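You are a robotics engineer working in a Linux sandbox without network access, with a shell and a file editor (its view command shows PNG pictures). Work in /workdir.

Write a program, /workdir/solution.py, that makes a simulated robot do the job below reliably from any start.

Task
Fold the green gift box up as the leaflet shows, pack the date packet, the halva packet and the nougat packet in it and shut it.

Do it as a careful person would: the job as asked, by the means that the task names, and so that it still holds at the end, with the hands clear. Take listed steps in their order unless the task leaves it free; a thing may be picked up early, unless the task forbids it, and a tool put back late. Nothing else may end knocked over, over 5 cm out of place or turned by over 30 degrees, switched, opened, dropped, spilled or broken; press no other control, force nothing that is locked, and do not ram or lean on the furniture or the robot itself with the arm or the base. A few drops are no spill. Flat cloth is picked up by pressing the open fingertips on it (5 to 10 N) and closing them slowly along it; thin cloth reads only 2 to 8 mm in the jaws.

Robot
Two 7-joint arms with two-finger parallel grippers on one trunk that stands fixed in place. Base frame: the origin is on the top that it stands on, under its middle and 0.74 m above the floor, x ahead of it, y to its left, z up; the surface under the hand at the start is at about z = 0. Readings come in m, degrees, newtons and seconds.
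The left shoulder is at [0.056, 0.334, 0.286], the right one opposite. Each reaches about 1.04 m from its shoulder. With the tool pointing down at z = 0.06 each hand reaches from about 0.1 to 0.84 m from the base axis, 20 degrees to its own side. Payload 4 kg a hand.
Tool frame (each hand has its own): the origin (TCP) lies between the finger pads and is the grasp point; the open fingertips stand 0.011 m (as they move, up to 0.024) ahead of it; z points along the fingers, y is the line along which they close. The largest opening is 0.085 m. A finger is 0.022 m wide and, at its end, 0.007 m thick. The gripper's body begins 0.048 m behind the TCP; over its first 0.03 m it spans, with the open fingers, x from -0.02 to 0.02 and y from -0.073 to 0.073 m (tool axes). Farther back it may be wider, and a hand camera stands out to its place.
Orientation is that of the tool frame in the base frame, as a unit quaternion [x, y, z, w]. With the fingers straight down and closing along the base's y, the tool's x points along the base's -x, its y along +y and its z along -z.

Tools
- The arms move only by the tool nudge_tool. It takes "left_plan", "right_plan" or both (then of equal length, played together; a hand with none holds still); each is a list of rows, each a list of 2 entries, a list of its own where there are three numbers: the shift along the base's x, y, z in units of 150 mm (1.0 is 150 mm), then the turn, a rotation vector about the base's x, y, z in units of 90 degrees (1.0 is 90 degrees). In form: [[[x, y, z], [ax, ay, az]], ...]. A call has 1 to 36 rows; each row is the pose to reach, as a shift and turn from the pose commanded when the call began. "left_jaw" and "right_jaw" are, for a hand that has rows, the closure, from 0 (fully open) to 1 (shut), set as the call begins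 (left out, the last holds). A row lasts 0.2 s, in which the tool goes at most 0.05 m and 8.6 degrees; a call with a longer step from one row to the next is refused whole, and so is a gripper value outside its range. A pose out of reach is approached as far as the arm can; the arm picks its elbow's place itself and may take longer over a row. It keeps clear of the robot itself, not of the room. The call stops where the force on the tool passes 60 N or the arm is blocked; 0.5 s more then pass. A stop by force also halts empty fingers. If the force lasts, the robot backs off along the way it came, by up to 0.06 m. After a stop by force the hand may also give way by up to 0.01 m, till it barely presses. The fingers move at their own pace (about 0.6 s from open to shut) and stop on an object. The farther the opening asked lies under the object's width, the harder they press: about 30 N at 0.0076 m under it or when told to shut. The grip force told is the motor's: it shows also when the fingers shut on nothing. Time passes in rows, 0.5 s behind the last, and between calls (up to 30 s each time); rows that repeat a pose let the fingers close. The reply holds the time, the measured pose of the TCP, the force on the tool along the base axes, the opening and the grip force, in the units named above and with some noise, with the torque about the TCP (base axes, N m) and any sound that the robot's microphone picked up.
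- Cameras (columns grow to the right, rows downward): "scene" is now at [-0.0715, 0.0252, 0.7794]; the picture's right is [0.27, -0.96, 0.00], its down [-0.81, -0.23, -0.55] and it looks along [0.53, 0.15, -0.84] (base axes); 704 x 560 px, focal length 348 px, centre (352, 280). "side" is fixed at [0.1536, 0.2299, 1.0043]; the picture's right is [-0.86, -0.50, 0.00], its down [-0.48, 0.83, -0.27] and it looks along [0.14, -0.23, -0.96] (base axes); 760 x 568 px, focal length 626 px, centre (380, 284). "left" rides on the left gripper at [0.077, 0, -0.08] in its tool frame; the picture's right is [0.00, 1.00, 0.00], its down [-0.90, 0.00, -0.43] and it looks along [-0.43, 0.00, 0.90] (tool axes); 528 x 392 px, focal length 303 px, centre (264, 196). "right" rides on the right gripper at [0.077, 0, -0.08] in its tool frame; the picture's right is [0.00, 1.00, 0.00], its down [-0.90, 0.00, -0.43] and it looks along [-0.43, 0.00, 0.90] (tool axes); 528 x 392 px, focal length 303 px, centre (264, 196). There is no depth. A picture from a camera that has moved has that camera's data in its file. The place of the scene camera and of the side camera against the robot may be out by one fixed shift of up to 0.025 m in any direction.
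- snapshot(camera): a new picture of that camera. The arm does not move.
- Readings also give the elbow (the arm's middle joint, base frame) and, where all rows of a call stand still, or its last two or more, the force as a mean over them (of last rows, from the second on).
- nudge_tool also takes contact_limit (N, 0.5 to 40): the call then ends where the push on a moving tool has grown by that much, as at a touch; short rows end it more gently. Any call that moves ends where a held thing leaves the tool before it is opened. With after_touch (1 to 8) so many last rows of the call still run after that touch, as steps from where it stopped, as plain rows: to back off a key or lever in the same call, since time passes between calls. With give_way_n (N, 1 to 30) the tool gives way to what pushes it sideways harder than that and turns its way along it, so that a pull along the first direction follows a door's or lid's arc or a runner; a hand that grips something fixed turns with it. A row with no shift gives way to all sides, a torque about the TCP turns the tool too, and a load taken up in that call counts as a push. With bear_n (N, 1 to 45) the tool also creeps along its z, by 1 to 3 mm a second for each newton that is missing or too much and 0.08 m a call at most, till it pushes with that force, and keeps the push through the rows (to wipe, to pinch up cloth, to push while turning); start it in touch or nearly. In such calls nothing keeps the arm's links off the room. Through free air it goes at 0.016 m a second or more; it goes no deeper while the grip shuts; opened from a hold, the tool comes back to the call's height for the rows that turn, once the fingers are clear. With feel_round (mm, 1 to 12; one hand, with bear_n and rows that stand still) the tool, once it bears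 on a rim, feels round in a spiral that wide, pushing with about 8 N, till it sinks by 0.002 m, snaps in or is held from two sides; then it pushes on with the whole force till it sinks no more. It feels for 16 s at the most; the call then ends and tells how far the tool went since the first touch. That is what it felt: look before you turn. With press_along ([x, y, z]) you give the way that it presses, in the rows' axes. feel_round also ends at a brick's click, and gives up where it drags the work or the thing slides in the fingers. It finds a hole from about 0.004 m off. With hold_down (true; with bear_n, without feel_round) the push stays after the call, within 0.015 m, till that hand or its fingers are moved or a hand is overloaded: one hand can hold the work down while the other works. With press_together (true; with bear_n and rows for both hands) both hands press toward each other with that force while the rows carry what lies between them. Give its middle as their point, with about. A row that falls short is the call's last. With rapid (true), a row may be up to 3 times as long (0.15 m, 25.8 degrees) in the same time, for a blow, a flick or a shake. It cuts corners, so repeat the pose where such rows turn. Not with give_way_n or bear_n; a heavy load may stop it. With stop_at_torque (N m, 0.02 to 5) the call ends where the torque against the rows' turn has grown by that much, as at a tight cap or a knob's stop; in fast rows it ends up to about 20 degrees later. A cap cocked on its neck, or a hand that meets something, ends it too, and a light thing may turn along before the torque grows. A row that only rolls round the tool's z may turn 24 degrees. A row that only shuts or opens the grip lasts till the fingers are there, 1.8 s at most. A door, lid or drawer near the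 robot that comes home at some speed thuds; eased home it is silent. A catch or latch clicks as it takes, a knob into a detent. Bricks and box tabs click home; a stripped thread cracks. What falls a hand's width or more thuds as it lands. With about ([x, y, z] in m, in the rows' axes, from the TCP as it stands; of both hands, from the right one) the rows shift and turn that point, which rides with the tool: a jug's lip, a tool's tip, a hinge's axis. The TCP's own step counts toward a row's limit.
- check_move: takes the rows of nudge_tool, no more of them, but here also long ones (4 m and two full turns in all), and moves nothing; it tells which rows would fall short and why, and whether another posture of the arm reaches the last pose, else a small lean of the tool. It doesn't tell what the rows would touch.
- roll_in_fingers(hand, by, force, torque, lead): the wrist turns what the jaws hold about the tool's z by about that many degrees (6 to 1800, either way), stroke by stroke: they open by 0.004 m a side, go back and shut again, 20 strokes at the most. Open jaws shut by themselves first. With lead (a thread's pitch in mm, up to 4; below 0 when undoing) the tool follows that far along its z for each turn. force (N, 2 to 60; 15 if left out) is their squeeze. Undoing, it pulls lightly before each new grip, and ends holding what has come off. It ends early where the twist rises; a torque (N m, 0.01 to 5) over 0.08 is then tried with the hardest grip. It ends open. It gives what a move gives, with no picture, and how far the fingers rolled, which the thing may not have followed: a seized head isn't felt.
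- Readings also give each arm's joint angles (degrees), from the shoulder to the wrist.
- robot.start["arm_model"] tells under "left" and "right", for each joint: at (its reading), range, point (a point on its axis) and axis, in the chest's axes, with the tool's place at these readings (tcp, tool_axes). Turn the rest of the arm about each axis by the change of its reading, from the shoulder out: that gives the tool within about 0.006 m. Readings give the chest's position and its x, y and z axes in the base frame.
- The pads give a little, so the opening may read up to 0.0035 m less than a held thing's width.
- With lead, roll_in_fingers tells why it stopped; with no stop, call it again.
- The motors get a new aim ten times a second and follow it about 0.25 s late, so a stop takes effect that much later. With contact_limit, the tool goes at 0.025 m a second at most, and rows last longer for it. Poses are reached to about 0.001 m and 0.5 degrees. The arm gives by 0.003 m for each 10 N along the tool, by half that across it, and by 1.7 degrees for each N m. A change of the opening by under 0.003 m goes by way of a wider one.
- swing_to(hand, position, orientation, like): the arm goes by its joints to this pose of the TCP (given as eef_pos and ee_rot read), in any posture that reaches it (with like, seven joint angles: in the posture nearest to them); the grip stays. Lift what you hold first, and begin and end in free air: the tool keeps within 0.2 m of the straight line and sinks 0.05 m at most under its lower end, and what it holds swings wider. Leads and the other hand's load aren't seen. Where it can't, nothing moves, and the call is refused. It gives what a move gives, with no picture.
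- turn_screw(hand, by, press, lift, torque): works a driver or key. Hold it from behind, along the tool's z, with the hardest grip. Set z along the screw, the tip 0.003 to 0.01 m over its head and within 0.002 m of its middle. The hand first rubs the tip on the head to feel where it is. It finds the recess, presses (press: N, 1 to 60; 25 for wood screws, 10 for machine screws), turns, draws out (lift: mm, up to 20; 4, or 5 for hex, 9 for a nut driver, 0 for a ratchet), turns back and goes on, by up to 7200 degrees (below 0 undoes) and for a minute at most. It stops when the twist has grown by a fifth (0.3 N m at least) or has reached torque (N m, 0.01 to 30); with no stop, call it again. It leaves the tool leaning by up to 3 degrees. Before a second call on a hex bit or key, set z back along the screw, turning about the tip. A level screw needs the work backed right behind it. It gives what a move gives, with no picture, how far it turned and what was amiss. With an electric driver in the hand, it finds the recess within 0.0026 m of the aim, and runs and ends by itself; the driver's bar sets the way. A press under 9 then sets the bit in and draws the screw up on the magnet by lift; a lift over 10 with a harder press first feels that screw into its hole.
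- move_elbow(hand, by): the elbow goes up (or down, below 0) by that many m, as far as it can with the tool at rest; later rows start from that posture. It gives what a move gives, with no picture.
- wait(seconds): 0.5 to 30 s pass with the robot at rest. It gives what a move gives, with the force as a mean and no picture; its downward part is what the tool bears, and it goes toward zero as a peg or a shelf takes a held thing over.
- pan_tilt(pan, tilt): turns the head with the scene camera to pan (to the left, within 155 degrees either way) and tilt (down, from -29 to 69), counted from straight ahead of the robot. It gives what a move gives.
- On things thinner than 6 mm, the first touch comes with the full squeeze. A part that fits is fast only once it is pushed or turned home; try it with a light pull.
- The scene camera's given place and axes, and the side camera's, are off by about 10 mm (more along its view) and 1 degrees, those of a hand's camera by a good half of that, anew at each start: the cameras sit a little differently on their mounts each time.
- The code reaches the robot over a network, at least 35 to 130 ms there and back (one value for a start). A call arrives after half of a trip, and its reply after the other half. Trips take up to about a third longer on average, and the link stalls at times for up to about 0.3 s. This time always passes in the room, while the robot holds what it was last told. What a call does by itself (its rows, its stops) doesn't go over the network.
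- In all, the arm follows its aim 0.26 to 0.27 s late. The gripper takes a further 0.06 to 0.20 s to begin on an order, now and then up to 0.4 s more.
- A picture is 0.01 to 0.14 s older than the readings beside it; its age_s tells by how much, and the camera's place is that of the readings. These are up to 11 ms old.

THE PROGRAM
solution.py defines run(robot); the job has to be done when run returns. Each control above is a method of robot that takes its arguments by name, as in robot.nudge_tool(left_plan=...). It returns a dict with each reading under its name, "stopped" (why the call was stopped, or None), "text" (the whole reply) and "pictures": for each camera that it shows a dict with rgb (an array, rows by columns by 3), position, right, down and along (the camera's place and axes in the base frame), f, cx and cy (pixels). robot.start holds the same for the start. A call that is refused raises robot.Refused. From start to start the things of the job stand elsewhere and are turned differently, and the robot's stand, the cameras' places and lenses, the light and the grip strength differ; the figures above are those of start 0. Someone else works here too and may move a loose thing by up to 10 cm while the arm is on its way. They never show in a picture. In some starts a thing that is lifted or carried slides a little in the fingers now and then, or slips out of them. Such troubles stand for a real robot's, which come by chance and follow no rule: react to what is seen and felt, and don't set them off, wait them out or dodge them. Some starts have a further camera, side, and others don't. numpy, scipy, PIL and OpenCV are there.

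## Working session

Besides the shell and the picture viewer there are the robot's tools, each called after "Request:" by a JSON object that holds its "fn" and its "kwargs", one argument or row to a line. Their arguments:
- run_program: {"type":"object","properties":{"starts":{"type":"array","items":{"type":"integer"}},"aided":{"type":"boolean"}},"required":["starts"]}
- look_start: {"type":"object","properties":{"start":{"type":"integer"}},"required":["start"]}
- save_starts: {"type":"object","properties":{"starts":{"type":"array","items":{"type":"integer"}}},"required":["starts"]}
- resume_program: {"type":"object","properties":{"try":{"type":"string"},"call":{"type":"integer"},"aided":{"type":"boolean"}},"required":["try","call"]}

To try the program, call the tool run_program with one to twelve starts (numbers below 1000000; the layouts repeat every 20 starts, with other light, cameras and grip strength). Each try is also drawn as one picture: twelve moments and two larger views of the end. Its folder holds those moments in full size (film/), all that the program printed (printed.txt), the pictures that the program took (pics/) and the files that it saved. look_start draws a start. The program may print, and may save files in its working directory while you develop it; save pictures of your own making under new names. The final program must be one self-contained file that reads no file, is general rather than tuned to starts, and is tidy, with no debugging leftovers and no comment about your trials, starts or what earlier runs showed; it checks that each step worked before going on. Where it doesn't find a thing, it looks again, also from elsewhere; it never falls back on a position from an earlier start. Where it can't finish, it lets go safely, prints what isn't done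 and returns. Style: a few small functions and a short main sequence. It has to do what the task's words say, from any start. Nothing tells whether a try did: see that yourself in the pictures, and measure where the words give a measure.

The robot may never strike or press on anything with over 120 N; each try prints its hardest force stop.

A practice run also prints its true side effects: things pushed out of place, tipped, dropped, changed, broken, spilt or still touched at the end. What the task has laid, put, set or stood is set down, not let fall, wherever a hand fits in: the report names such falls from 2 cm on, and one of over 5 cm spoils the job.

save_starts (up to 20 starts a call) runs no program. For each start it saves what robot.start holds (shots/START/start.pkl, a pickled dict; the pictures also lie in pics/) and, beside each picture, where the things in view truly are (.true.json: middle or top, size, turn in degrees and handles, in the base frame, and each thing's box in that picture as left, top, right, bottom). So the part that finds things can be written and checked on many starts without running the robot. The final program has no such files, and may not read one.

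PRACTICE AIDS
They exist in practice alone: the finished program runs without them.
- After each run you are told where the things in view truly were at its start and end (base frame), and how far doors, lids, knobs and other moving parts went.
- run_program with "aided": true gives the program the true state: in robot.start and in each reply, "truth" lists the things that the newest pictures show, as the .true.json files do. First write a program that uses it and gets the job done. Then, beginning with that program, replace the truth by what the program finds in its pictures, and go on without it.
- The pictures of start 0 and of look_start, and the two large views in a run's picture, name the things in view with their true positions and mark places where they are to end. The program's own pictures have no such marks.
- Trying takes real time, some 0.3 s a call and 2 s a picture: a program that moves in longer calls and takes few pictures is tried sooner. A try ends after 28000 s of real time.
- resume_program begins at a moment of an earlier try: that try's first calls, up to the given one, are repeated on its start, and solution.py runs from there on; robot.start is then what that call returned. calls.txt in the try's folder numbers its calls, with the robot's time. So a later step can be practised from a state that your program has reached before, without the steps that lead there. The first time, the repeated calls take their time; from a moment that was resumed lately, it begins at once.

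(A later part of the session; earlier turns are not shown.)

```bash
cd /workdir/dev; for f in e18.py e19.py e20.py e21.py e22.py tail.py reach.py dry.py lay.py geo.py ../src/t_fit.py; do echo "#### $f"; cat $f; done; ls ../runs | tail -20
```

```text
#### e18.py
def seat(A,B,s):
    h=WORK[s]; T=tool(0)
    A.move(**{h:[B.at([0,s*87,90],T),B.at([0,s*87,66],T)]},jaw={h:SHUT})
    for z in (60,57,54,50):
        A.move(**{h:[B.at([0,s*87,z],T)]*3},step=0.005); rep(A,'seat',B,hands=(h,)); print(snd(A))
    A.move(**{h:B.at([0,s*87,100],T)}); rep(A,'seated',B,hands=(h,))
def drag(A,h,B,C,w=75,n=6):
    T=tool(0); tp=(0,0,tipz(w))
    A.move(**{h:[B.at([0,0,90],T,tp),B.at([0,0,5],T,tp)]},jaw={h:jaw(w)})
    A.move(**{h:[B.at([0,0,5],T,tp)]*5},bear_n=n,check=False); A.sync(h); z=B.local(A.pose(h),tp)[2]; rep(A,'bear',B,hands=(h,),tp=tp)
    A.move(**{h:C.at([0,0,z],T,tp)},step=0.012,turn=3,bear_n=n,check=False); rep(A,'dragged',C,hands=(h,),tp=tp)
    A.fresh(**{h:.03}); A.move(**{h:C.at([0,0,100],T,tp)})
def run(robot):
    A=Arms(robot); B=truebox(robot.start); A.fresh(left=.03); A.move(left=[B.at([10,40,110],tool(0,6,12)),B.at([80,230,150],tool(0))])
    seat(A,B,-1)
    C=Box(B.c+[0.04,-0.08,0],-18); drag(A,'right',B,C); A.snap('side'); B=truebox(A.last if 0 else robot.snapshot(camera='side')); rep(A,'now',C,hands=())
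    hold(A,B,1); ears(A,B,1); side(A,B,1); seat(A,B,1); A.snap('side')
#### e19.py
def run(robot):
    A=Arms(robot); B=truebox(robot.snapshot(camera='side')); A.fresh(left=.01,right=.01); print(B.c,B.yaw)
    pinch(A,B,-1); C=Box((0.37,0.03),-20); A.move(right=C.at([0,-94.5,25],tool(0)),step=0.02,turn=4); rep(A,'moved',C,cam='side'); B=C
    ears(A,B,1); joints(A); side(A,B,1); seat(A,B,1); A.snap('side')
#### e20.py
def run(robot):
    A=Arms(robot); A.fresh(left=.06); B=Box((0.33,0.04),0)
    A.move(right=B.at([0,-94.5,25],tool(0)),left=B.at([60,150,220],tool(0)),step=0.02,turn=4,jaw={'right':jaw(2)}); rep(A,'moved',B,cam='side')
    wing(A,B,1); A.snap('side')
    A.move(left=[B.at([100,180,230],tool(90)),B.at([-30,130,160],tool(0))]); pinch(A,B,1,u=-35); unpinch(A,B,-1)
    wing(A,B,-1); A.snap('side')
    A.move(right=[B.at([100,-180,250],tool(y)) for y in (250,170,90)])
    flap1(A,B,'right'); A.snap('side'); shut(A,B,'right','left')
#### e21.py
def run(robot):
    A=Arms(robot); A.fresh(right=.01); B=Box((0.33,0.04),0)
    wing(A,B,-1); A.snap('side')
    A.move(right=[B.at([100,-180,250],tool(-90))])
    flap1(A,B,'right'); A.snap('side'); shut(A,B,'right','left')
#### e22.py
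def run(robot):
    A=Arms(robot); B=truebox(robot.start)
    front(A,B)
    F=sub(B,-59,0,0); w=85
    Q=lambda a,l=20:two(F,onface(a,45),onface(a,45),w,0,l)
    A.move(right=[two(F,(-35,50),(-35,50),w,0,30)]+[Q(a) for a in (90,110,130,150,160)],step=0.02); rep(A,'again',B,hands=())
    A.last=robot.wait(seconds=30); rep(A,'held',B,hands=('right',))
    A.move(right=[Q(150),Q(130),Q(110,25),Q(90,30),Q(70,40)],step=0.03); rep(A,'rest',B,hands=())
    A.last=robot.wait(seconds=20); rep(A,'later',B,hands=()); print(angles(A.last)['fw'])
#### tail.py
_run=run
def run(robot):
    try: _run(robot)
    except Halt: robot.snapshot(camera='side')
#### reach.py
import numpy as np
def reach(h,pose):
    "wrist distance, least joint 6 over elbow swivels"
    S=np.array([0.058,0.334 if h=='left' else -0.334,0.286]); z=pose[1].apply([0,0,1]); W=pose[0]-0.309*z; d=np.linalg.norm(W-S); a=(W-S)/d
    up=np.array([0,0,1.])-a[2]*a; up/=np.linalg.norm(up); sd=np.cross(a,up)
    c=np.clip((d*d+.3143**2-.4208**2)/(2*d*.3143),-1,1); s=np.sqrt(1-c*c)
    return d,[np.degrees(np.arccos((c*a-s*(np.cos(p)*up+np.sin(p)*sd))@z)) for p in np.radians([-30,0,30])]
class Fake:
    def __init__(s): s.log=[]; s.last={'left_opening':0,'right_opening':0,'text':''}; s.r=s; s.cmd={}
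    def move(s,left=None,right=None,**k):
        for h,w in(('left',left),('right',right)):
            if w is not None:
                for p in (w if isinstance(w,list) else [w]): s.log.append((h,p)); s.cmd[h]=p
    def wait(s,**k): return s.last
    def snap(s,*a): pass
    def show(s,tag):
        for h in('left','right'):
            R=[reach(h,p) for g,p in s.log if g==h]
            if R: print('  ',tag,h,'d %.2f..%.2f j6 %.0f (up %.0f)'%(min(r[0] for r in R),max(r[0] for r in R),max(min(r[1]) for r in R),max(r[1][1] for r in R)))
        s.log=[]
#### dry.py
import sys
exec(''.join(open('lib%d.py'%i).read() for i in range(7)))
from reach import *
rep=lambda *a,**k:None
Fake.pose=lambda s,h:s.cmd[h]
Fake.snap=lambda *a:0
for c,y in(((.33,.04),0),((.33,.18),0)):
    B=Box(c,y); A=Fake(); A.last.update(left_gripper_force=0); print(c,y)
    wing(A,B,1); A.show('wing'); wing(A,B,-1); A.show('wing'); pinch(A,B,1,u=-35); flap1(A,B,'right'); A.show('flap1'); shut(A,B,'right','left'); A.show('shut')
#### lay.py
import json,glob,numpy as np
def layouts():
    L=[]
    for n in range(20):
        T={}
        for f in sorted(glob.glob(f'/workdir/shots/{n}/pics/*.true.json')):
            d=json.load(open(f)); d=d if isinstance(d,list) else d['things']
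            for t in d:
                if 'centre' in t: T[t['name']+('' if t['name'].startswith(('green gift','date','halva','nougat','box l')) else str(t['centre']))]=t
        L.append(T)
    return L
if __name__=='__main__':
  for n,T in enumerate(layouts()):
    b=T['green gift box']; c=np.array(b['centre'][:2]); a=np.radians(b['yaw']+90); R=np.array([[np.cos(a),np.sin(a)],[-np.sin(a),np.cos(a)]])
    f=lambda k:'%4d,%4d'%tuple(R@(np.array(T[k]['centre'][:2])-c)*1000) if k in T else '    ?    '
    bar=[t for k,t in T.items() if k.startswith('wooden h')]
    print('%2d (%.3f %.3f %3d)'%(n,*c,b['yaw']+90),'d',f('date packet'),'h',f('halva packet'),'n',f('nougat packet'),'leaf',T['box leaflet']['centre'][:2] if 'box leaflet' in T else '', 'bar',bar[0]['centre'][:2] if bar else '')
#### geo.py
"offline clearance model (mm, box frame)"
import numpy as np, cv2
from scipy.spatial.transform import Rotation as Rot
from scipy.spatial import cKDTree
def mir(p): return p+[(a,-b) for a,b in p[::-1]]
def fl(p,su=1,sv=1): return [(a*su,b*sv) for a,b in p]
EAR=[(114.5,95),(112,125),(98,149),(66,149),(62,145),(62,95)]
P={'floor':(None,None,None,mir([(-59,98),(59,98)])),
 'fw':('floor',(-59,0),(0,1,0),mir([(-116.5,95),(-59,95)])),
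 'bw':('floor',(59,0),(0,-1,0),mir([(59,95),(117,95)])),
 'l':('bw',(117,0),(0,-1,0),mir([(117,87),(231.5,87)])),
 'tf':('l',(231.5,0),(0,-1,0),mir([(231.5,82),(262,82),(276.6,76),(282.5,62)]))}
for s,c in((1,'l'),(-1,'r')):
    ax=(s,0,0)
    P[c+'fe']=('fw',(0,95*s),ax,fl(EAR,-1,s)); P[c+'be']=('bw',(0,95*s),ax,fl(EAR,1,s))
    P[c+'ow']=('floor',(0,98*s),ax,fl([(-60,98),(-60,156),(60,156),(60,98)],1,s))
    P[c+'wt']=(c+'ow',(0,156*s),ax,fl([(-56,156),(-56,163),(56,163),(56,156)],1,s))
    P[c+'iw']=(c+'wt',(0,163*s),ax,fl([(-56,163),(-53,218.5),(-42,218.5),(-42,221),(-21,221),(-21,218.5),(21,218.5),(21,221),(42,221),(42,218.5),(53,218.5),(56,163)],1,s))
    P[c+'lw']=('l',(0,87*s),ax,fl([(120,87),(123,100),(135,115),(167,135),(207,135),(223,87)],1,s))
def frames(ang):
    T={'floor':np.eye(4)}
    for k,(par,o,ax,_) in P.items():
        if par is None: continue
        M=np.eye(4); R=Rot.from_rotvec(np.array(ax)*np.radians(ang.get(k,0))).as_matrix(); o=np.array([*o,1.5])
        M[:3,:3]=R; M[:3,3]=o-R@o; T[k]=T[par]@M
    return T
def pdist(q,poly):
    poly=np.array(poly,float); a=poly; b=np.roll(poly,-1,0); d=b-a
    t=np.clip(((q[:,None,:2]-a)*d).sum(2)/(d*d).sum(1),0,1)
    e=np.linalg.norm(q[:,None,:2]-a-t[...,None]*d,axis=2).min(1)
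    c=((a[:,1]>q[:,1:2])!=(b[:,1]>q[:,1:2]))&(q[:,:1]<a[:,0]+(q[:,1:2]-a[:,1])*d[:,0]/np.where(d[:,1]==0,1e-9,d[:,1]))
    e[c.sum(1)%2==1]=0
    return np.hypot(e,q[:,2]-1.5)-1.5
def tipz(w): return np.sqrt(57.5**2-(w/2-5.5)**2)-33.1
def boxpts(x,y,z,h=3):
    g=[np.linspace(a,b,max(2,int(abs(b-a)/h)+1)) for a,b in(x,y,z)]; G=np.stack(np.meshgrid(*g,indexing='ij'),-1)
    m=np.zeros(G.shape[:3],bool); m[[0,-1]]=m[:,[0,-1]]=m[:,:,[0,-1]]=True
    return G[m]
def cyl(r,z0,z1,h=5):
    a=np.linspace(0,2*np.pi,int(2*np.pi*r/h),endpoint=False); z=np.linspace(z0,z1,int(abs(z1-z0)/h)+2)
    return np.array([(r*np.cos(t),r*np.sin(t),k) for t in a for k in z])
_c={}
def grip(w):
    w=round(w)
    if w in _c: return _c[w]
    t=tipz(w); h=w/2; K=61+12*w/85; G={}
    zs=np.array([t,t-24,t-37,t-50,-63,-80,-95]); ys=np.array([h+7,h+7,h+14,min(h+31,K),K,K,40])
    for s,n in((1,'+'),(-1,'-')):
        G['tip'+n]=boxpts((-11,11),(s*h,s*(h+7)),(t-24,t),2); L=[]
        for z in np.arange(t-24,-95,-2.5):
            yo=np.interp(-z,-zs,ys); yi=h if z>t-37 else np.interp(-z,[37-t,72],[h,8]); x=11 if z>t-37 else 19.5
            L.append(boxpts((-x,x),(s*yi,s*yo),(z,z-.01)))
        G['link'+n]=np.vstack(L)
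    G['base']=np.vstack([cyl(38,-66,-140),boxpts((-19.5,19.5),(-30,30),(-48,-66))]); G['wrist']=cyl(46,-140,-340,8); G['cam']=boxpts((40,100),(-46,46),(-52,-101),5)
    _c[w]=G; return G
def place(pose,w): return {k:pose[1].apply(v)+pose[0]*1000 for k,v in grip(w).items()}
def clear(pose,w,ang,lim=8,skip=()):
    T=frames(ang); out=[]
    for g,q in place(pose,w).items():
        if q[:,2].min()<lim and not g.startswith('tip'): out.append((q[:,2].min(),g,'table'))
        for k in P:
            if k in skip: continue
            l=(q-T[k][:3,3])@T[k][:3,:3]; l=l[abs(l[:,2]-1.5)<lim+2]
            if len(l):
                d=pdist(l,P[k][3]).min()
                if d<lim: out.append((d,g,k))
    return ' '.join('%s/%s %.0f'%(g,k,d) for d,g,k in sorted(out))
def apart(p1,w1,p2,w2):
    a=place(p1,w1); b=place(p2,w2)
    d=min((cKDTree(a[i]).query(b[j][::3])[0].min(),i,j) for i in a for j in b)
    return '%s/%s %.0f'%(d[1],d[2],d[0])
def draw(fn,scenes,sc=1.3):
    rows=[]
    for ang,hands in scenes:
        T=frames(ang); ims=[]
        for ex,ey,o in (((0,-1,0),(0,0,-1),(.5,.92)),((1,0,0),(0,0,-1),(.5,.92)),((0,-1,0),(-1,0,0),(.5,.55))):
            im=np.full((400,520,3),255,np.uint8); f=lambda q:np.round(np.c_[q@ex*sc+520*o[0],q@ey*sc+400*o[1]]).astype(np.int32)
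            for (pose,w),col in zip(hands,((200,120,120),(120,120,220))):
                for q in place(pose,w).values():
                    p=f(q); p=p[(p>=0).all(1)&(p<(520,400)).all(1)]; im[p[:,1],p[:,0]]=col
            for k in P: cv2.polylines(im,[f(np.c_[P[k][3],np.full(len(P[k][3]),1.5)]@T[k][:3,:3].T+T[k][:3,3])],True,(0,120,0),1)
            ims.append(im)
        rows.append(np.hstack(ims))
    cv2.imwrite(fn,np.vstack(rows))
#### ../src/t_fit.py
import sys,pickle,time; sys.path.insert(0,'../dev')
exec(open('a_geometry.py').read()+open('b_vision.py').read())
from lay import layouts
np.set_printoptions(precision=1,suppress=True,linewidth=170)
res={}
for n,T in enumerate(layouts()):
    s=pickle.load(open(f'../shots/{n}/start.pkl','rb')); b=T['green gift box']; true=np.array([b['centre'][0]*1000,b['centre'][1]*1000,b['yaw']+90])
    out=''
    for cam in ('scene','side'):
        if cam not in s['pictures']: continue
        t=time.time(); v=View(s['pictures'][cam],'scene',np.zeros(6)); g=search_box(v,frame(300,100,0),{},range(-180,180,4)); t1=time.time()-t
        m={'scene':np.zeros(6)}; B=fit_box([v],[g],{},m); p,px,nm=box_edges(v,B,{},4); r=((px-v.project(apply(B,p)))*nm).sum(1)
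        out+=' %s %s %s n%d rms %.2f m%.2f (%.1f %.1fs)'%(cam,place_of(g)-true,place_of(B)-true,len(r),np.median(abs(r))*1.48,r.mean(),t1,time.time()-t)
        if cam=='side':
            for q,e in zip(p,r): res.setdefault((round(q[0]),round(abs(q[1]))),[]).append(e*np.linalg.norm(v.pose[:3,3]-B[:3,3])/v.focus)
    print(n,out)
im=np.full((520,900,3),255,np.uint8)
for (x,y),e in res.items():
    m=np.median(e); cv2.circle(im,(int(260+2*x),int(490-2*y)),3,(0,0,255) if m>0.5 else (255,0,0) if m<-.5 else (0,160,0),-1)
    if (x+y)%5==0: cv2.putText(im,'%.1f'%m,(int(263+2*x),int(487-2*y)),0,.35,(0,0,0))
cv2.imwrite('../v/res.png',im)
019_start0
020_start0
021_start0
022_start0
023_start0
024_start0
025_start0
026_start0
027_start0
028_start0
029_start0
030_start0
031_start0
032_start0
033_start0
034_start0
035_start12
035_start2
035_start3
035_start6
```

View /workdir/start0/pics/000_scene.png

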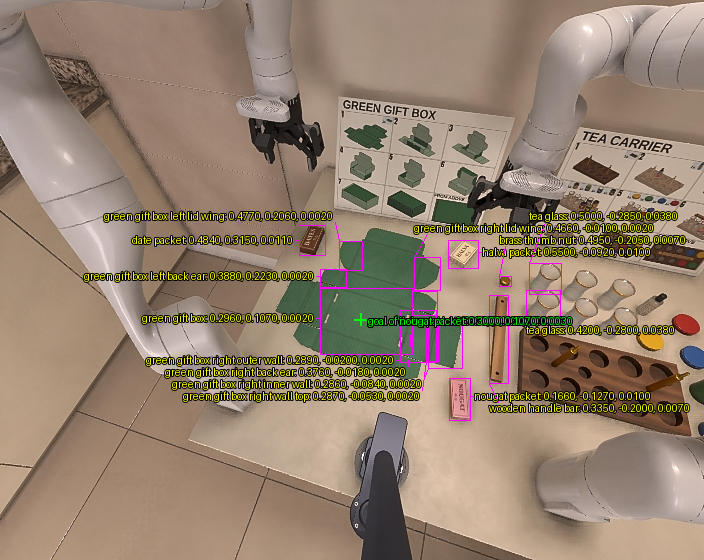

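View /workdir/v/res.png

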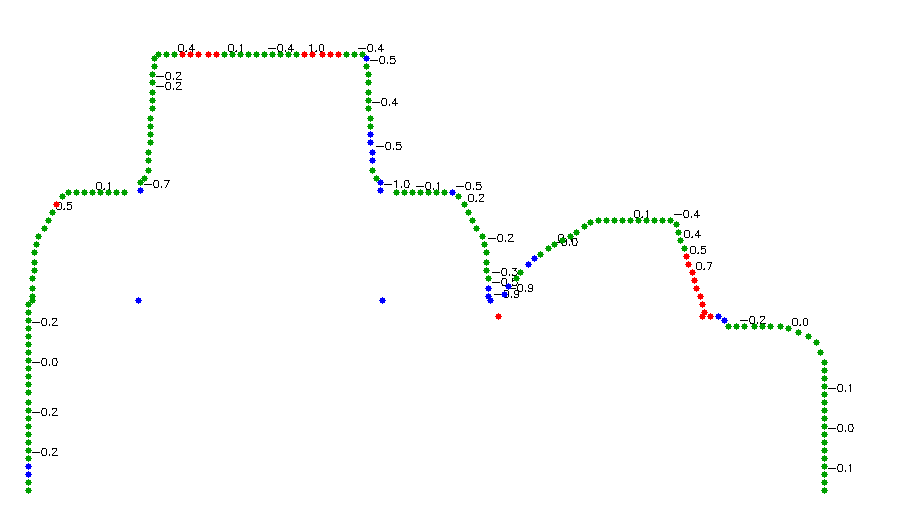

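```bash
cd /workdir; ls v | head -100; python3 dev/lay.py; cat shots/0/pics/000_scene.true.json | head -c 2500
```

```text
a.png
leaf.png
m0.png
m1.png
mast.png
ortho.png
res.png
scenes.png
top.png
 0 (0.296 0.107  -3) d  176, 217 h  264,-185 n -117,-240 leaf  bar [0.335, -0.2]
 1 (0.323 0.088 -15) d  100, 280 h  278,-136 n -123,-223 leaf  bar [0.335, -0.2]
 2 (0.288 0.086  -1) d  255, 230 h  161,-187 n -193,-230 leaf  bar [0.335, -0.2]
 3 (0.285 0.133   8) d  236, 171 h  131,-227 n -187,-202 leaf [0.7, 0.107] bar [0.335, -0.2]
 4 (0.302 0.065  26) d  346,  70 h   69,-243 n -189,  63 leaf  bar [0.335, -0.2]
 5 (0.334 0.067   9) d  273, 210 h  177,-213 n -180, -98 leaf [0.717, 0.12] bar 
 6 (0.326 0.113   2) d  133, 205 h  211,-227 n -220, -84 leaf  bar [0.335, -0.2]
 7 (0.347 0.102  32) d  301, 133 h  104,-234 n -210, 131 leaf  bar 
 8 (0.302 0.120 -17) d  185, 277 h  255,-185 n   77,-245 leaf  bar [0.335, -0.2]
 9 (0.291 0.194  18) d  260, 143 h -232, -41 n  -88,-223 leaf  bar [0.335, -0.1]
10 (0.250 0.214 -20) d  208, 256 h  242,-188 n   -3,-274 leaf  bar 
11 (0.312 0.048   3) d  152, 275 h  122,-168 n -249,-151 leaf  bar [0.335, -0.2]
12 (0.315 0.125   1) d  222, 163 h  197,-259 n -205,-139 leaf  bar 
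13 (0.352 0.124  33) d  301, 157 h  115,-195 n -253,  90 leaf  bar [0.335, -0.1]
14 (0.325 0.358 -26) d  152, 265 h  232,-202 n -158,-269 leaf  bar [0.335, 0.0]
15 (0.278 0.127  27) d  334,  19 h   62,-285 n -223,-155 leaf [0.701, 0.033] bar 
16 (0.297 0.141  -9) d  149, 206 h  207,-238 n -123,-241 leaf  bar [0.335, -0.2]
17 (0.266 0.274 -24) d  104, 217 h  283,-156 n   79,-313 leaf  bar [0.285, -0.1]
18 (0.262 0.147  28) d  308,  97 h  123,-243 n   57,-293 leaf  bar [0.335, -0.15]
19 (0.325 0.076 -11) d  148, 277 h  246,-150 n -184,-239 leaf  bar [0.335, -0.2]
{"time_s": 0.0, "things": [{"name": "green gift box", "centre": [0.296, 0.107, 0.002], "size": [0.196, 0.118, 0.003], "yaw": -93.0, "tilt": 0, "foot_top_z": [0.0, 0.003], "box": [320, 288, 412, 354]}, {"name": "date packet", "centre": [0.484, 0.315, 0.011], "size": [0.085, 0.045, 0.022], "yaw": 0.0, "tilt": 0, "foot_top_z": [0.0, 0.022], "box": [299, 225, 325, 255]}, {"name": "green gift box inside", "top": [0.3, 0.107, 0.003], "size": [0.152, 0.091], "yaw": -93.0}, {"name": "halva packet", "centre": [0.55, -0.092, 0.01], "size": [0.07, 0.045, 0.02], "yaw": -25.0, "tilt": 0, "foot_top_z": [0.0, 0.02], "box": [448, 240, 478, 268]}, {"name": "nougat packet", "centre": [0.166, -0.127, 0.01], "size": [0.08, 0.034, 0.02], "yaw": -169.0, "tilt": 0, "foot_top_z": [0.0, 0.02], "box": [449, 378, 470, 420]}, {"name": "brass thumb nut", "centre": [0.495, -0.205, 0.007], "size": [0.025, 0.025, 0.013], "yaw": 0.0, "tilt": 0, "foot_top_z": [0.0, 0.013], "box": [499, 276, 511, 286]}, {"name": "green gift box right lid wing", "centre": [0.466, -0.01, 0.002], "handles": [[0.477, -0.03, 0.002]], "moves": "turns", "axis": [-1.0, 0.05, 0.0], "pivot": [0.464, 0.011, 0.002], "now": 0.0, "shut_open": [90.0, 0.0], "box": [414, 257, 440,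 290]}, {"name": "tea glass", "centre": [0.42, -0.28, 0.038], "size": [0.047, 0.047, 0.077], "yaw": 0.0, "tilt": 0, "foot_top_z": [0.0, 0.077], "box": [526, 290, 560, 321]}, {"name": "green gift box right back ear", "centre": [0.376, -0.018, 0.002], "handles": [[0.371, -0.039, 0.002]], "moves": "turns", "axis": [-1.0, 0.05, 0.0], "pivot": [0.379, 0.008, 0.002], "now": 0.0, "shut_open": [90.0, 0.0], "box": [412, 291, 437, 315]}, {"name": "wooden handle bar", "centre": [0.335, -0.2, 0.007], "size": [0.216, 0.024, 0.013], "yaw": 0.0, "tilt": 0, "foot_top_z": [0.0, 0.013], "box": [489, 295, 508, 383]}, {"name": "tea glass", "centre": [0.5, -0.285, 0.038], "size": [0.047, 0.047, 0.077], "yaw": 0.0, "tilt": 0, "foot_top_z": [0.0, 0.077], "box": [529, 263, 561, 294]}, {"name": "green gift box right inner wall", "centre": [0.286, -0.084, 0.002], "handles": [[0.285, -0.105, 0.002]], "moves": "turns", "axis": [-1.0, 0.05, 0.0], "pivot": [0.287, -0.056, 0.002], "now": 0.0, "shut_open": [90.0, 0.0], "box": [428, 319, 462, 368]}, {"name": "green gift box right wall top", "centre": [0.287, -0.053, 0.002], "moves": "turns", "axis": [-1.0, 0.05, 0.0], "pivot": [0.288, -0.049, 0.002], "now": 0.0, "shut_open": [90.0, 0.0], "box": [426, 318, 438, 361]}, {"name": "gre
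```

View /workdir/v/leaf.png

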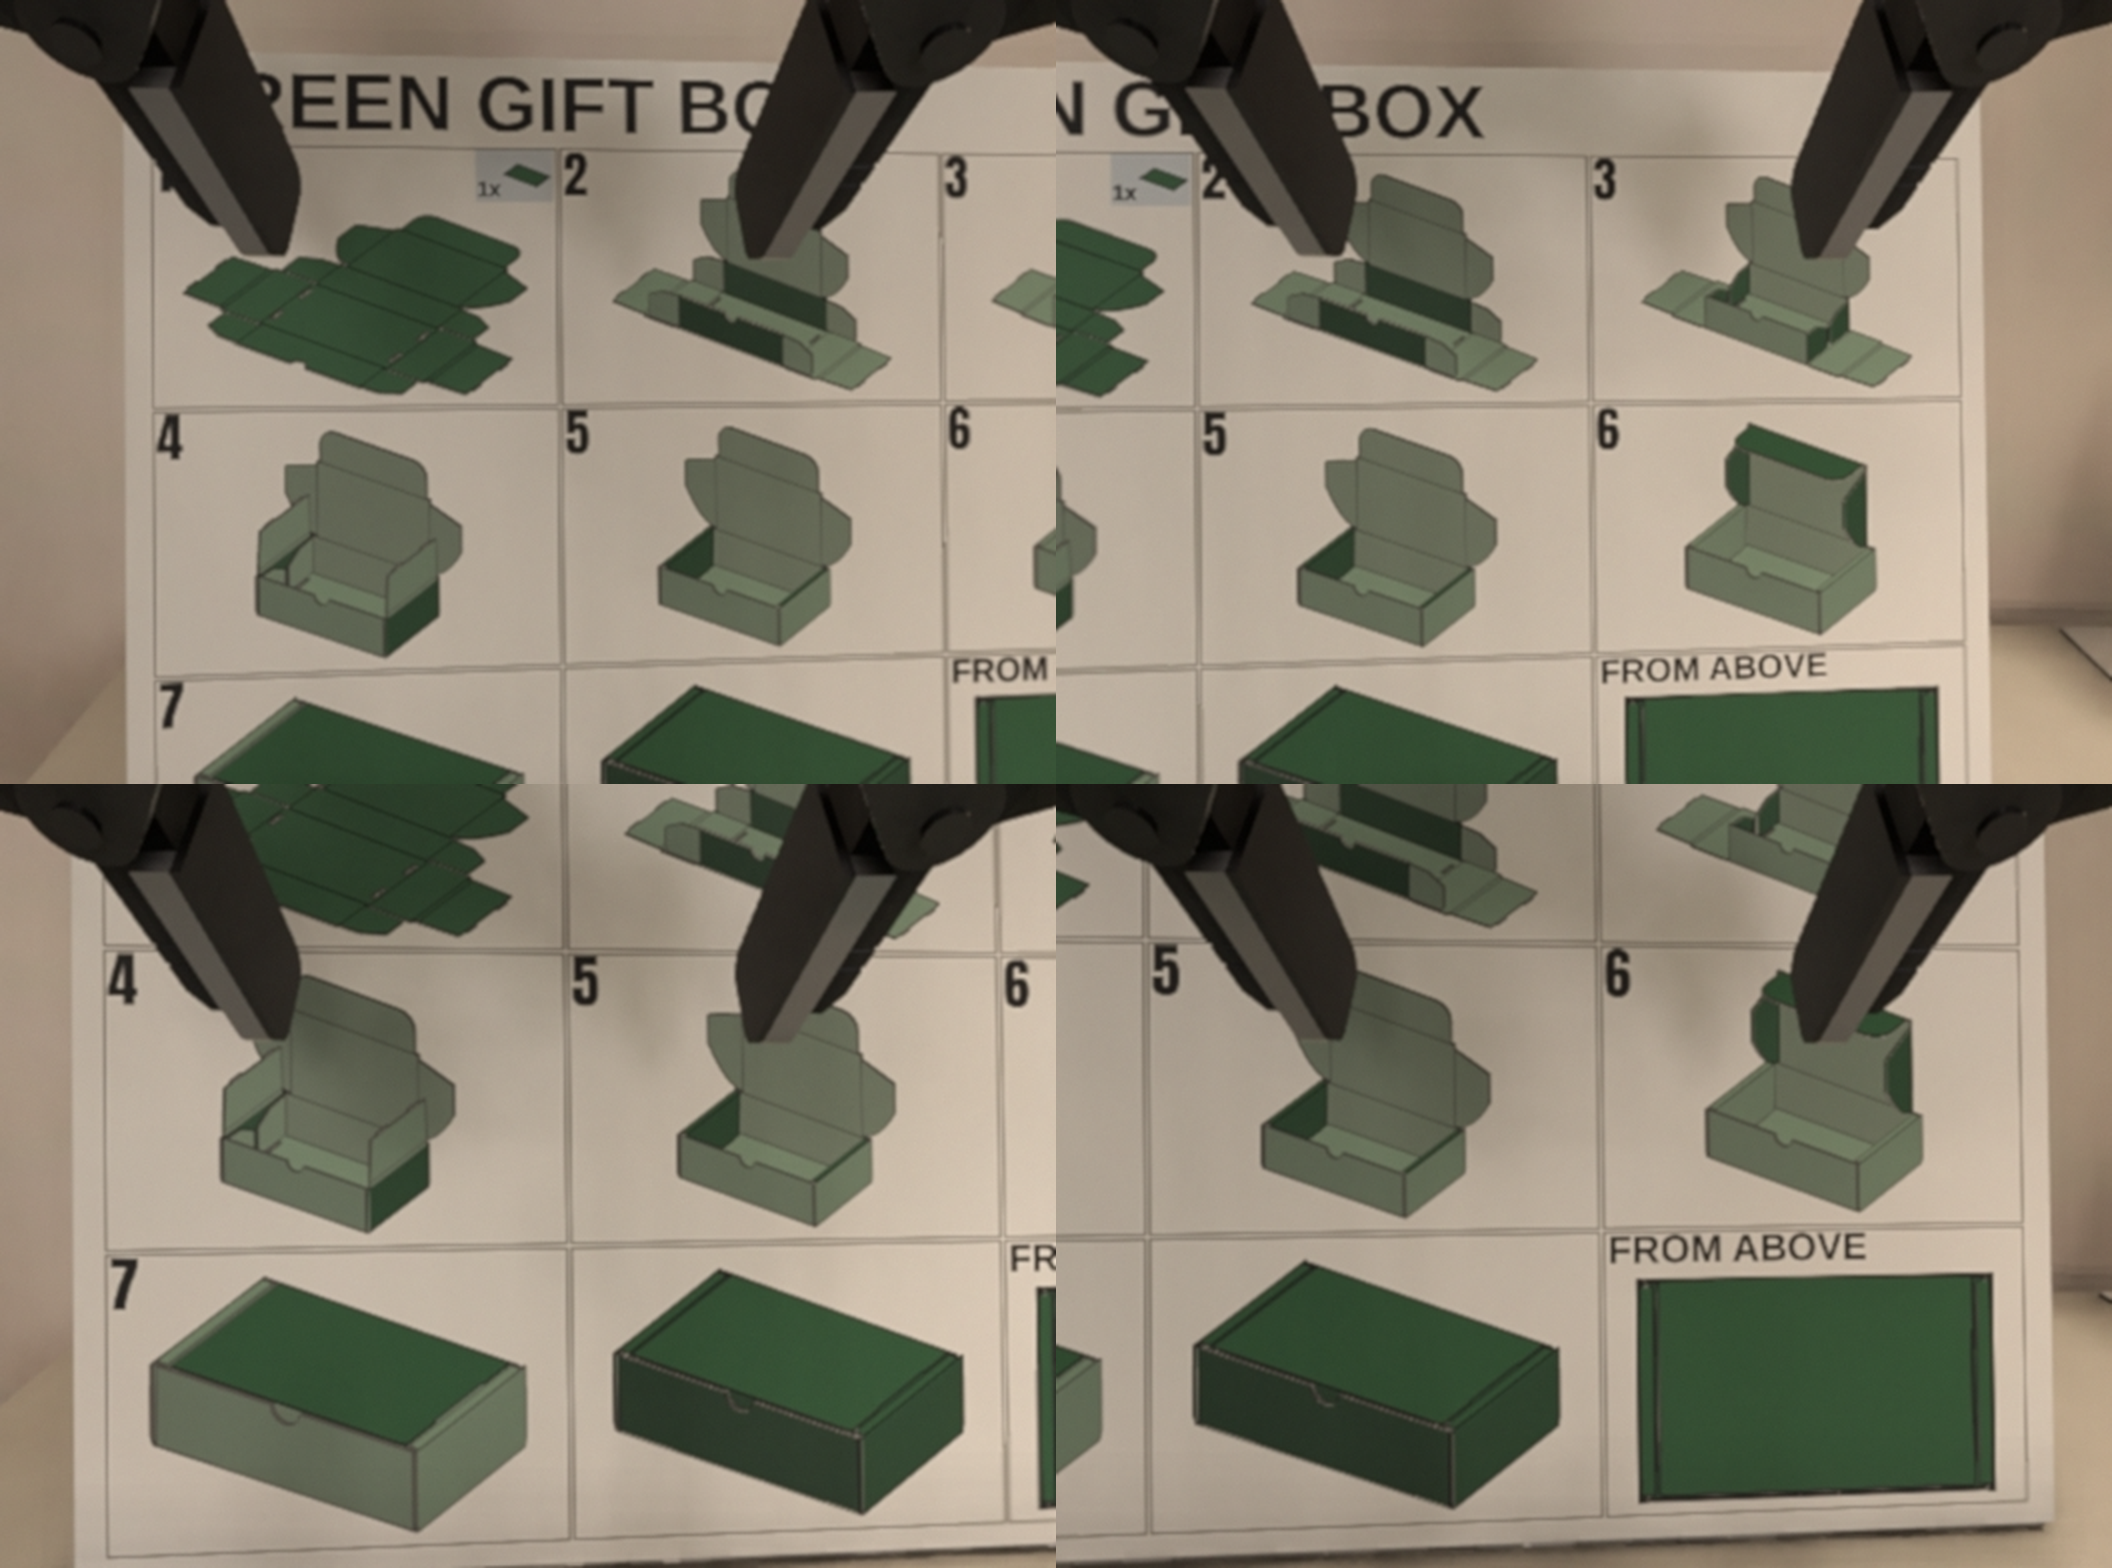

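View /workdir/v/ortho.png

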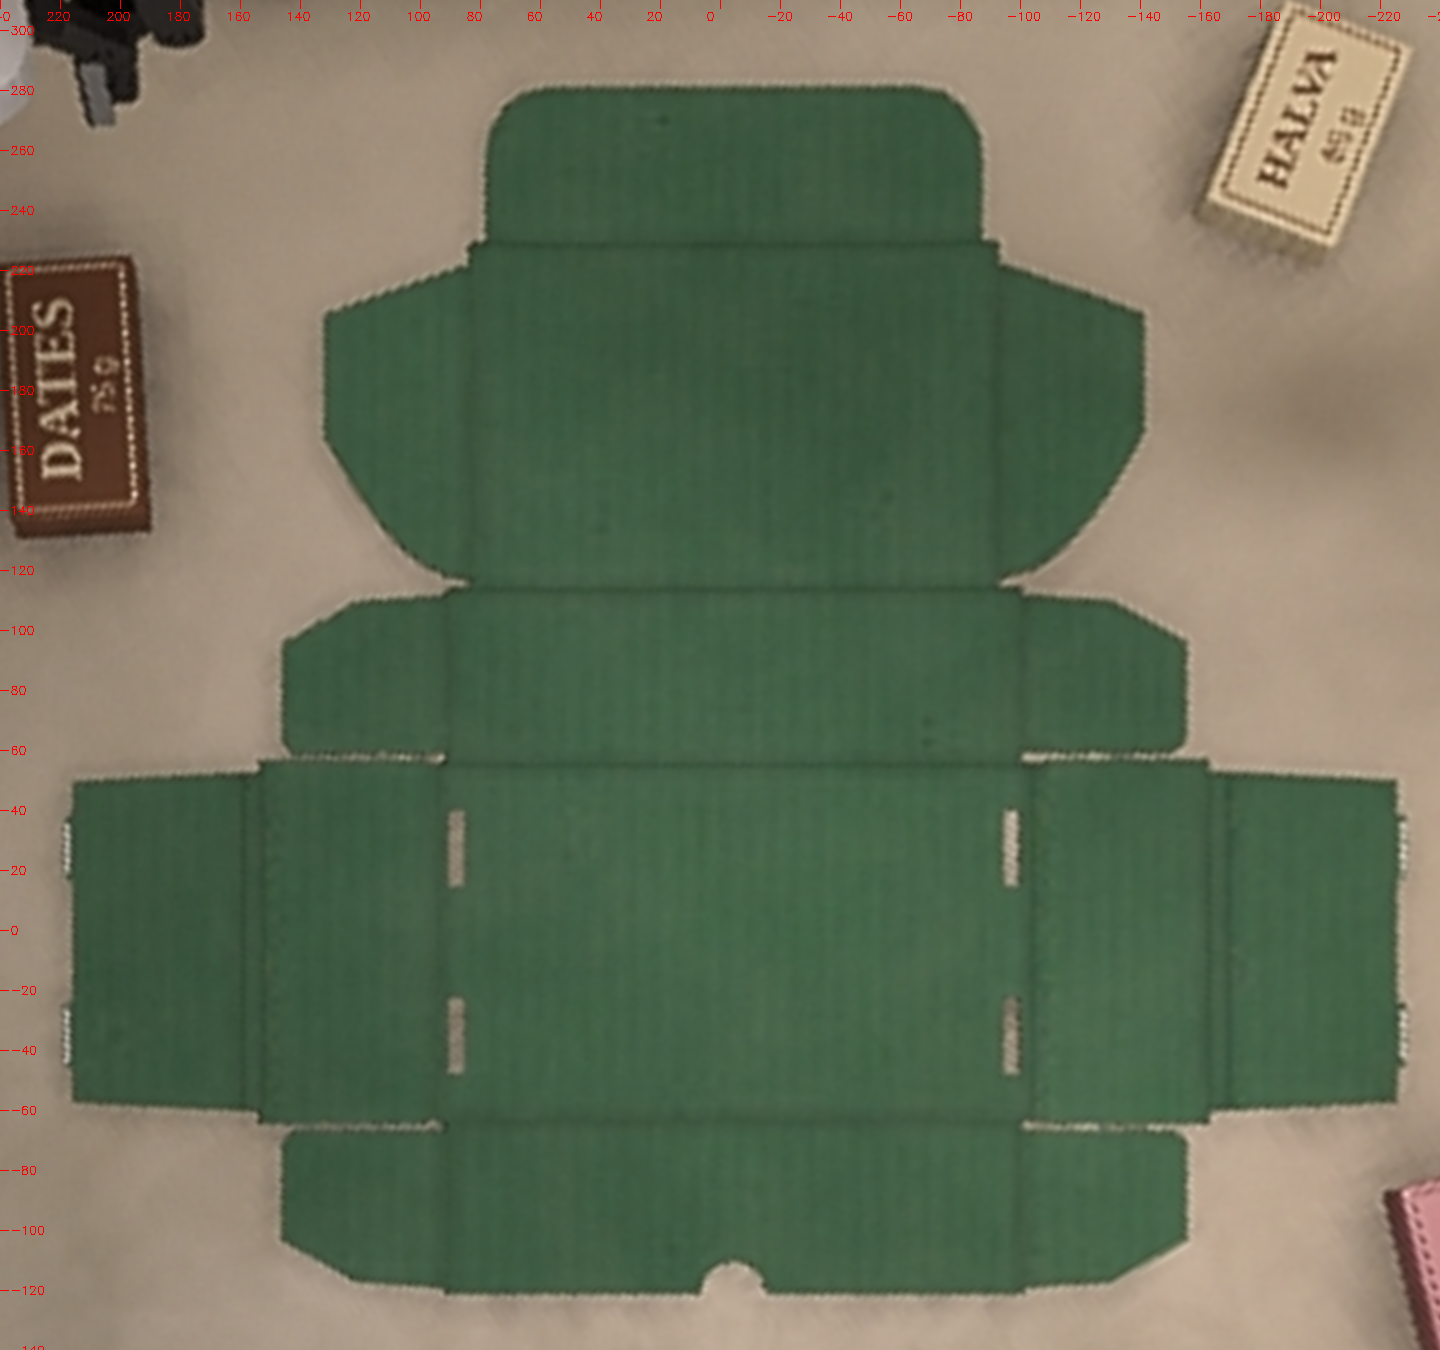

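```bash
cd /workdir/runs; grep -l dragged */printed.txt; for f in $(grep -l dragged */printed.txt); do grep -A3 -B3 dragged $f; done; grep -l "now" */printed.txt; python3 - <<'E'
import pickle
s=pickle.load(open('/workdir/shots/0/start.pkl','rb'))
print(s.keys()); 
import pprint
pprint.pprint(s['arm_model'],width=200,compact=True)
print(s['text'][:200])
E
```

```text
028_start0/printed.txt
[]
160 seated |  | box [-1  0  2] 0 t0 r(-0.0,-86.4,99.2) F(0.2,0.7,0.6)
163 bear | lfe=-32 | box [-1  0  2] 0 t0 r(-1.0,-1.2,2.5) F(-0.4,-1.2,4.8)
165 dragged | l=-40 | box [-15  18   2] 10 t0 r(-0.9,0.9,2.7) F(-1.7,0.6,7.7)
167 now |  | box [-14  15   2] 10 t0
OFF right 5 ["right joints allow a turn about the tool's z of: [360.0, -110.0]"]
004_start0/printed.txt
020_start0/printed.txt
023_start0/printed.txt
024_start0/printed.txt
025_start0/printed.txt
028_start0/printed.txt
dict_keys(['stopped', 'text', 'time', 'left_eef_pos', 'left_ee_rot', 'left_ft_force', 'left_wrist_torque', 'left_opening', 'left_gripper_force', 'left_joint angles', 'left_elbow', 'right_eef_pos', 'right_ee_rot', 'right_ft_force', 'right_wrist_torque', 'right_opening', 'right_gripper_force', 'right_joint angles', 'right_elbow', 'chest position', 'chest axes', 'head pan, tilt', 'pictures', 'arm_model'])
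{'left': {'at': [-43.83, 30.95, -69.51, 91.46, 29.49, 78.29, 150.84],
          'axis': [[0.0, 0.0, -1.0], [-0.6925, 0.7214, 0.0], [0.371, 0.3562, 0.8576], [0.3371, 0.8089, -0.4817], [0.8556, -0.4767, -0.2019], [0.4869, 0.8735, 0.0005], [0.0012, -0.0001, -1.0]],
          'point': [[0.06, 0.33, -0.1283], [0.0563, 0.3339, 0.0], [0.1299, 0.4134, 0.1805], [0.2058, 0.4832, 0.364], [0.382, 0.3787, 0.325], [0.4725, 0.328, 0.3036], [0.4727, 0.3278, 0.1361]],
          'range': [[-175.0, 175.0], [-126.0, 126.0], [-175.0, 175.0], [2.0, 145.0], [-175.0, 175.0], [-117.0, 117.0], [-175.0, 175.0]],
          'slides': [False, False, False, False, False, False, False],
          'tcp': [0.4728, 0.3278, -0.0059],
          'tool_axes': [[-1.0, -0.0004, -0.0012], [-0.0004, 1.0, -0.0001], [0.0012, -0.0001, -1.0]]},
 'right': {'at': [7.98, 24.08, -30.54, 90.71, 12.85, 68.71, 138.99],
           'axis': [[0.0, 0.0, 1.0], [-0.1388, 0.9903, 0.0], [-0.4041, -0.0566, -0.913], [-0.5789, 0.7886, 0.2073], [-0.7032, -0.6115, 0.3628], [-0.6562, 0.7546, 0.0], [-0.0002, -0.0002, 1.0]],
           'point': [[0.06, -0.33, -0.1283], [0.0607, -0.3353, 0.0], [0.1466, -0.3297, 0.1921], [0.228, -0.3128, 0.3855], [0.3708, -0.1803, 0.3112], [0.4452, -0.1154, 0.2728],
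                     [0.4451, -0.1152, 0.1053]],
           'range': [[-175.0, 175.0], [-126.0, 126.0], [-175.0, 175.0], [2.0, 145.0], [-175.0, 175.0], [-117.0, 117.0], [-175.0, 175.0]],
           'slides': [False, False, False, False, False, False, False],
           'tcp': [0.4452, -0.1152, -0.0367],
           'tool_axes': [[-1.0, 0.0, -0.0002], [0.0, 1.0, 0.0002], [0.0002, 0.0002, -1.0]]}}
time: 0.0
left_eef_pos: [0.4729, 0.3278, 0.2798]
left_ee_rot: [0.0, 1.0, 0.0, 0.001]
left_ft_force: [-1.0, 0.0, -0.1]
left_wrist_torque: [-0.02, 0.03, -0.02]
left_opening: 0.085
left_gripper_force: 0.
```

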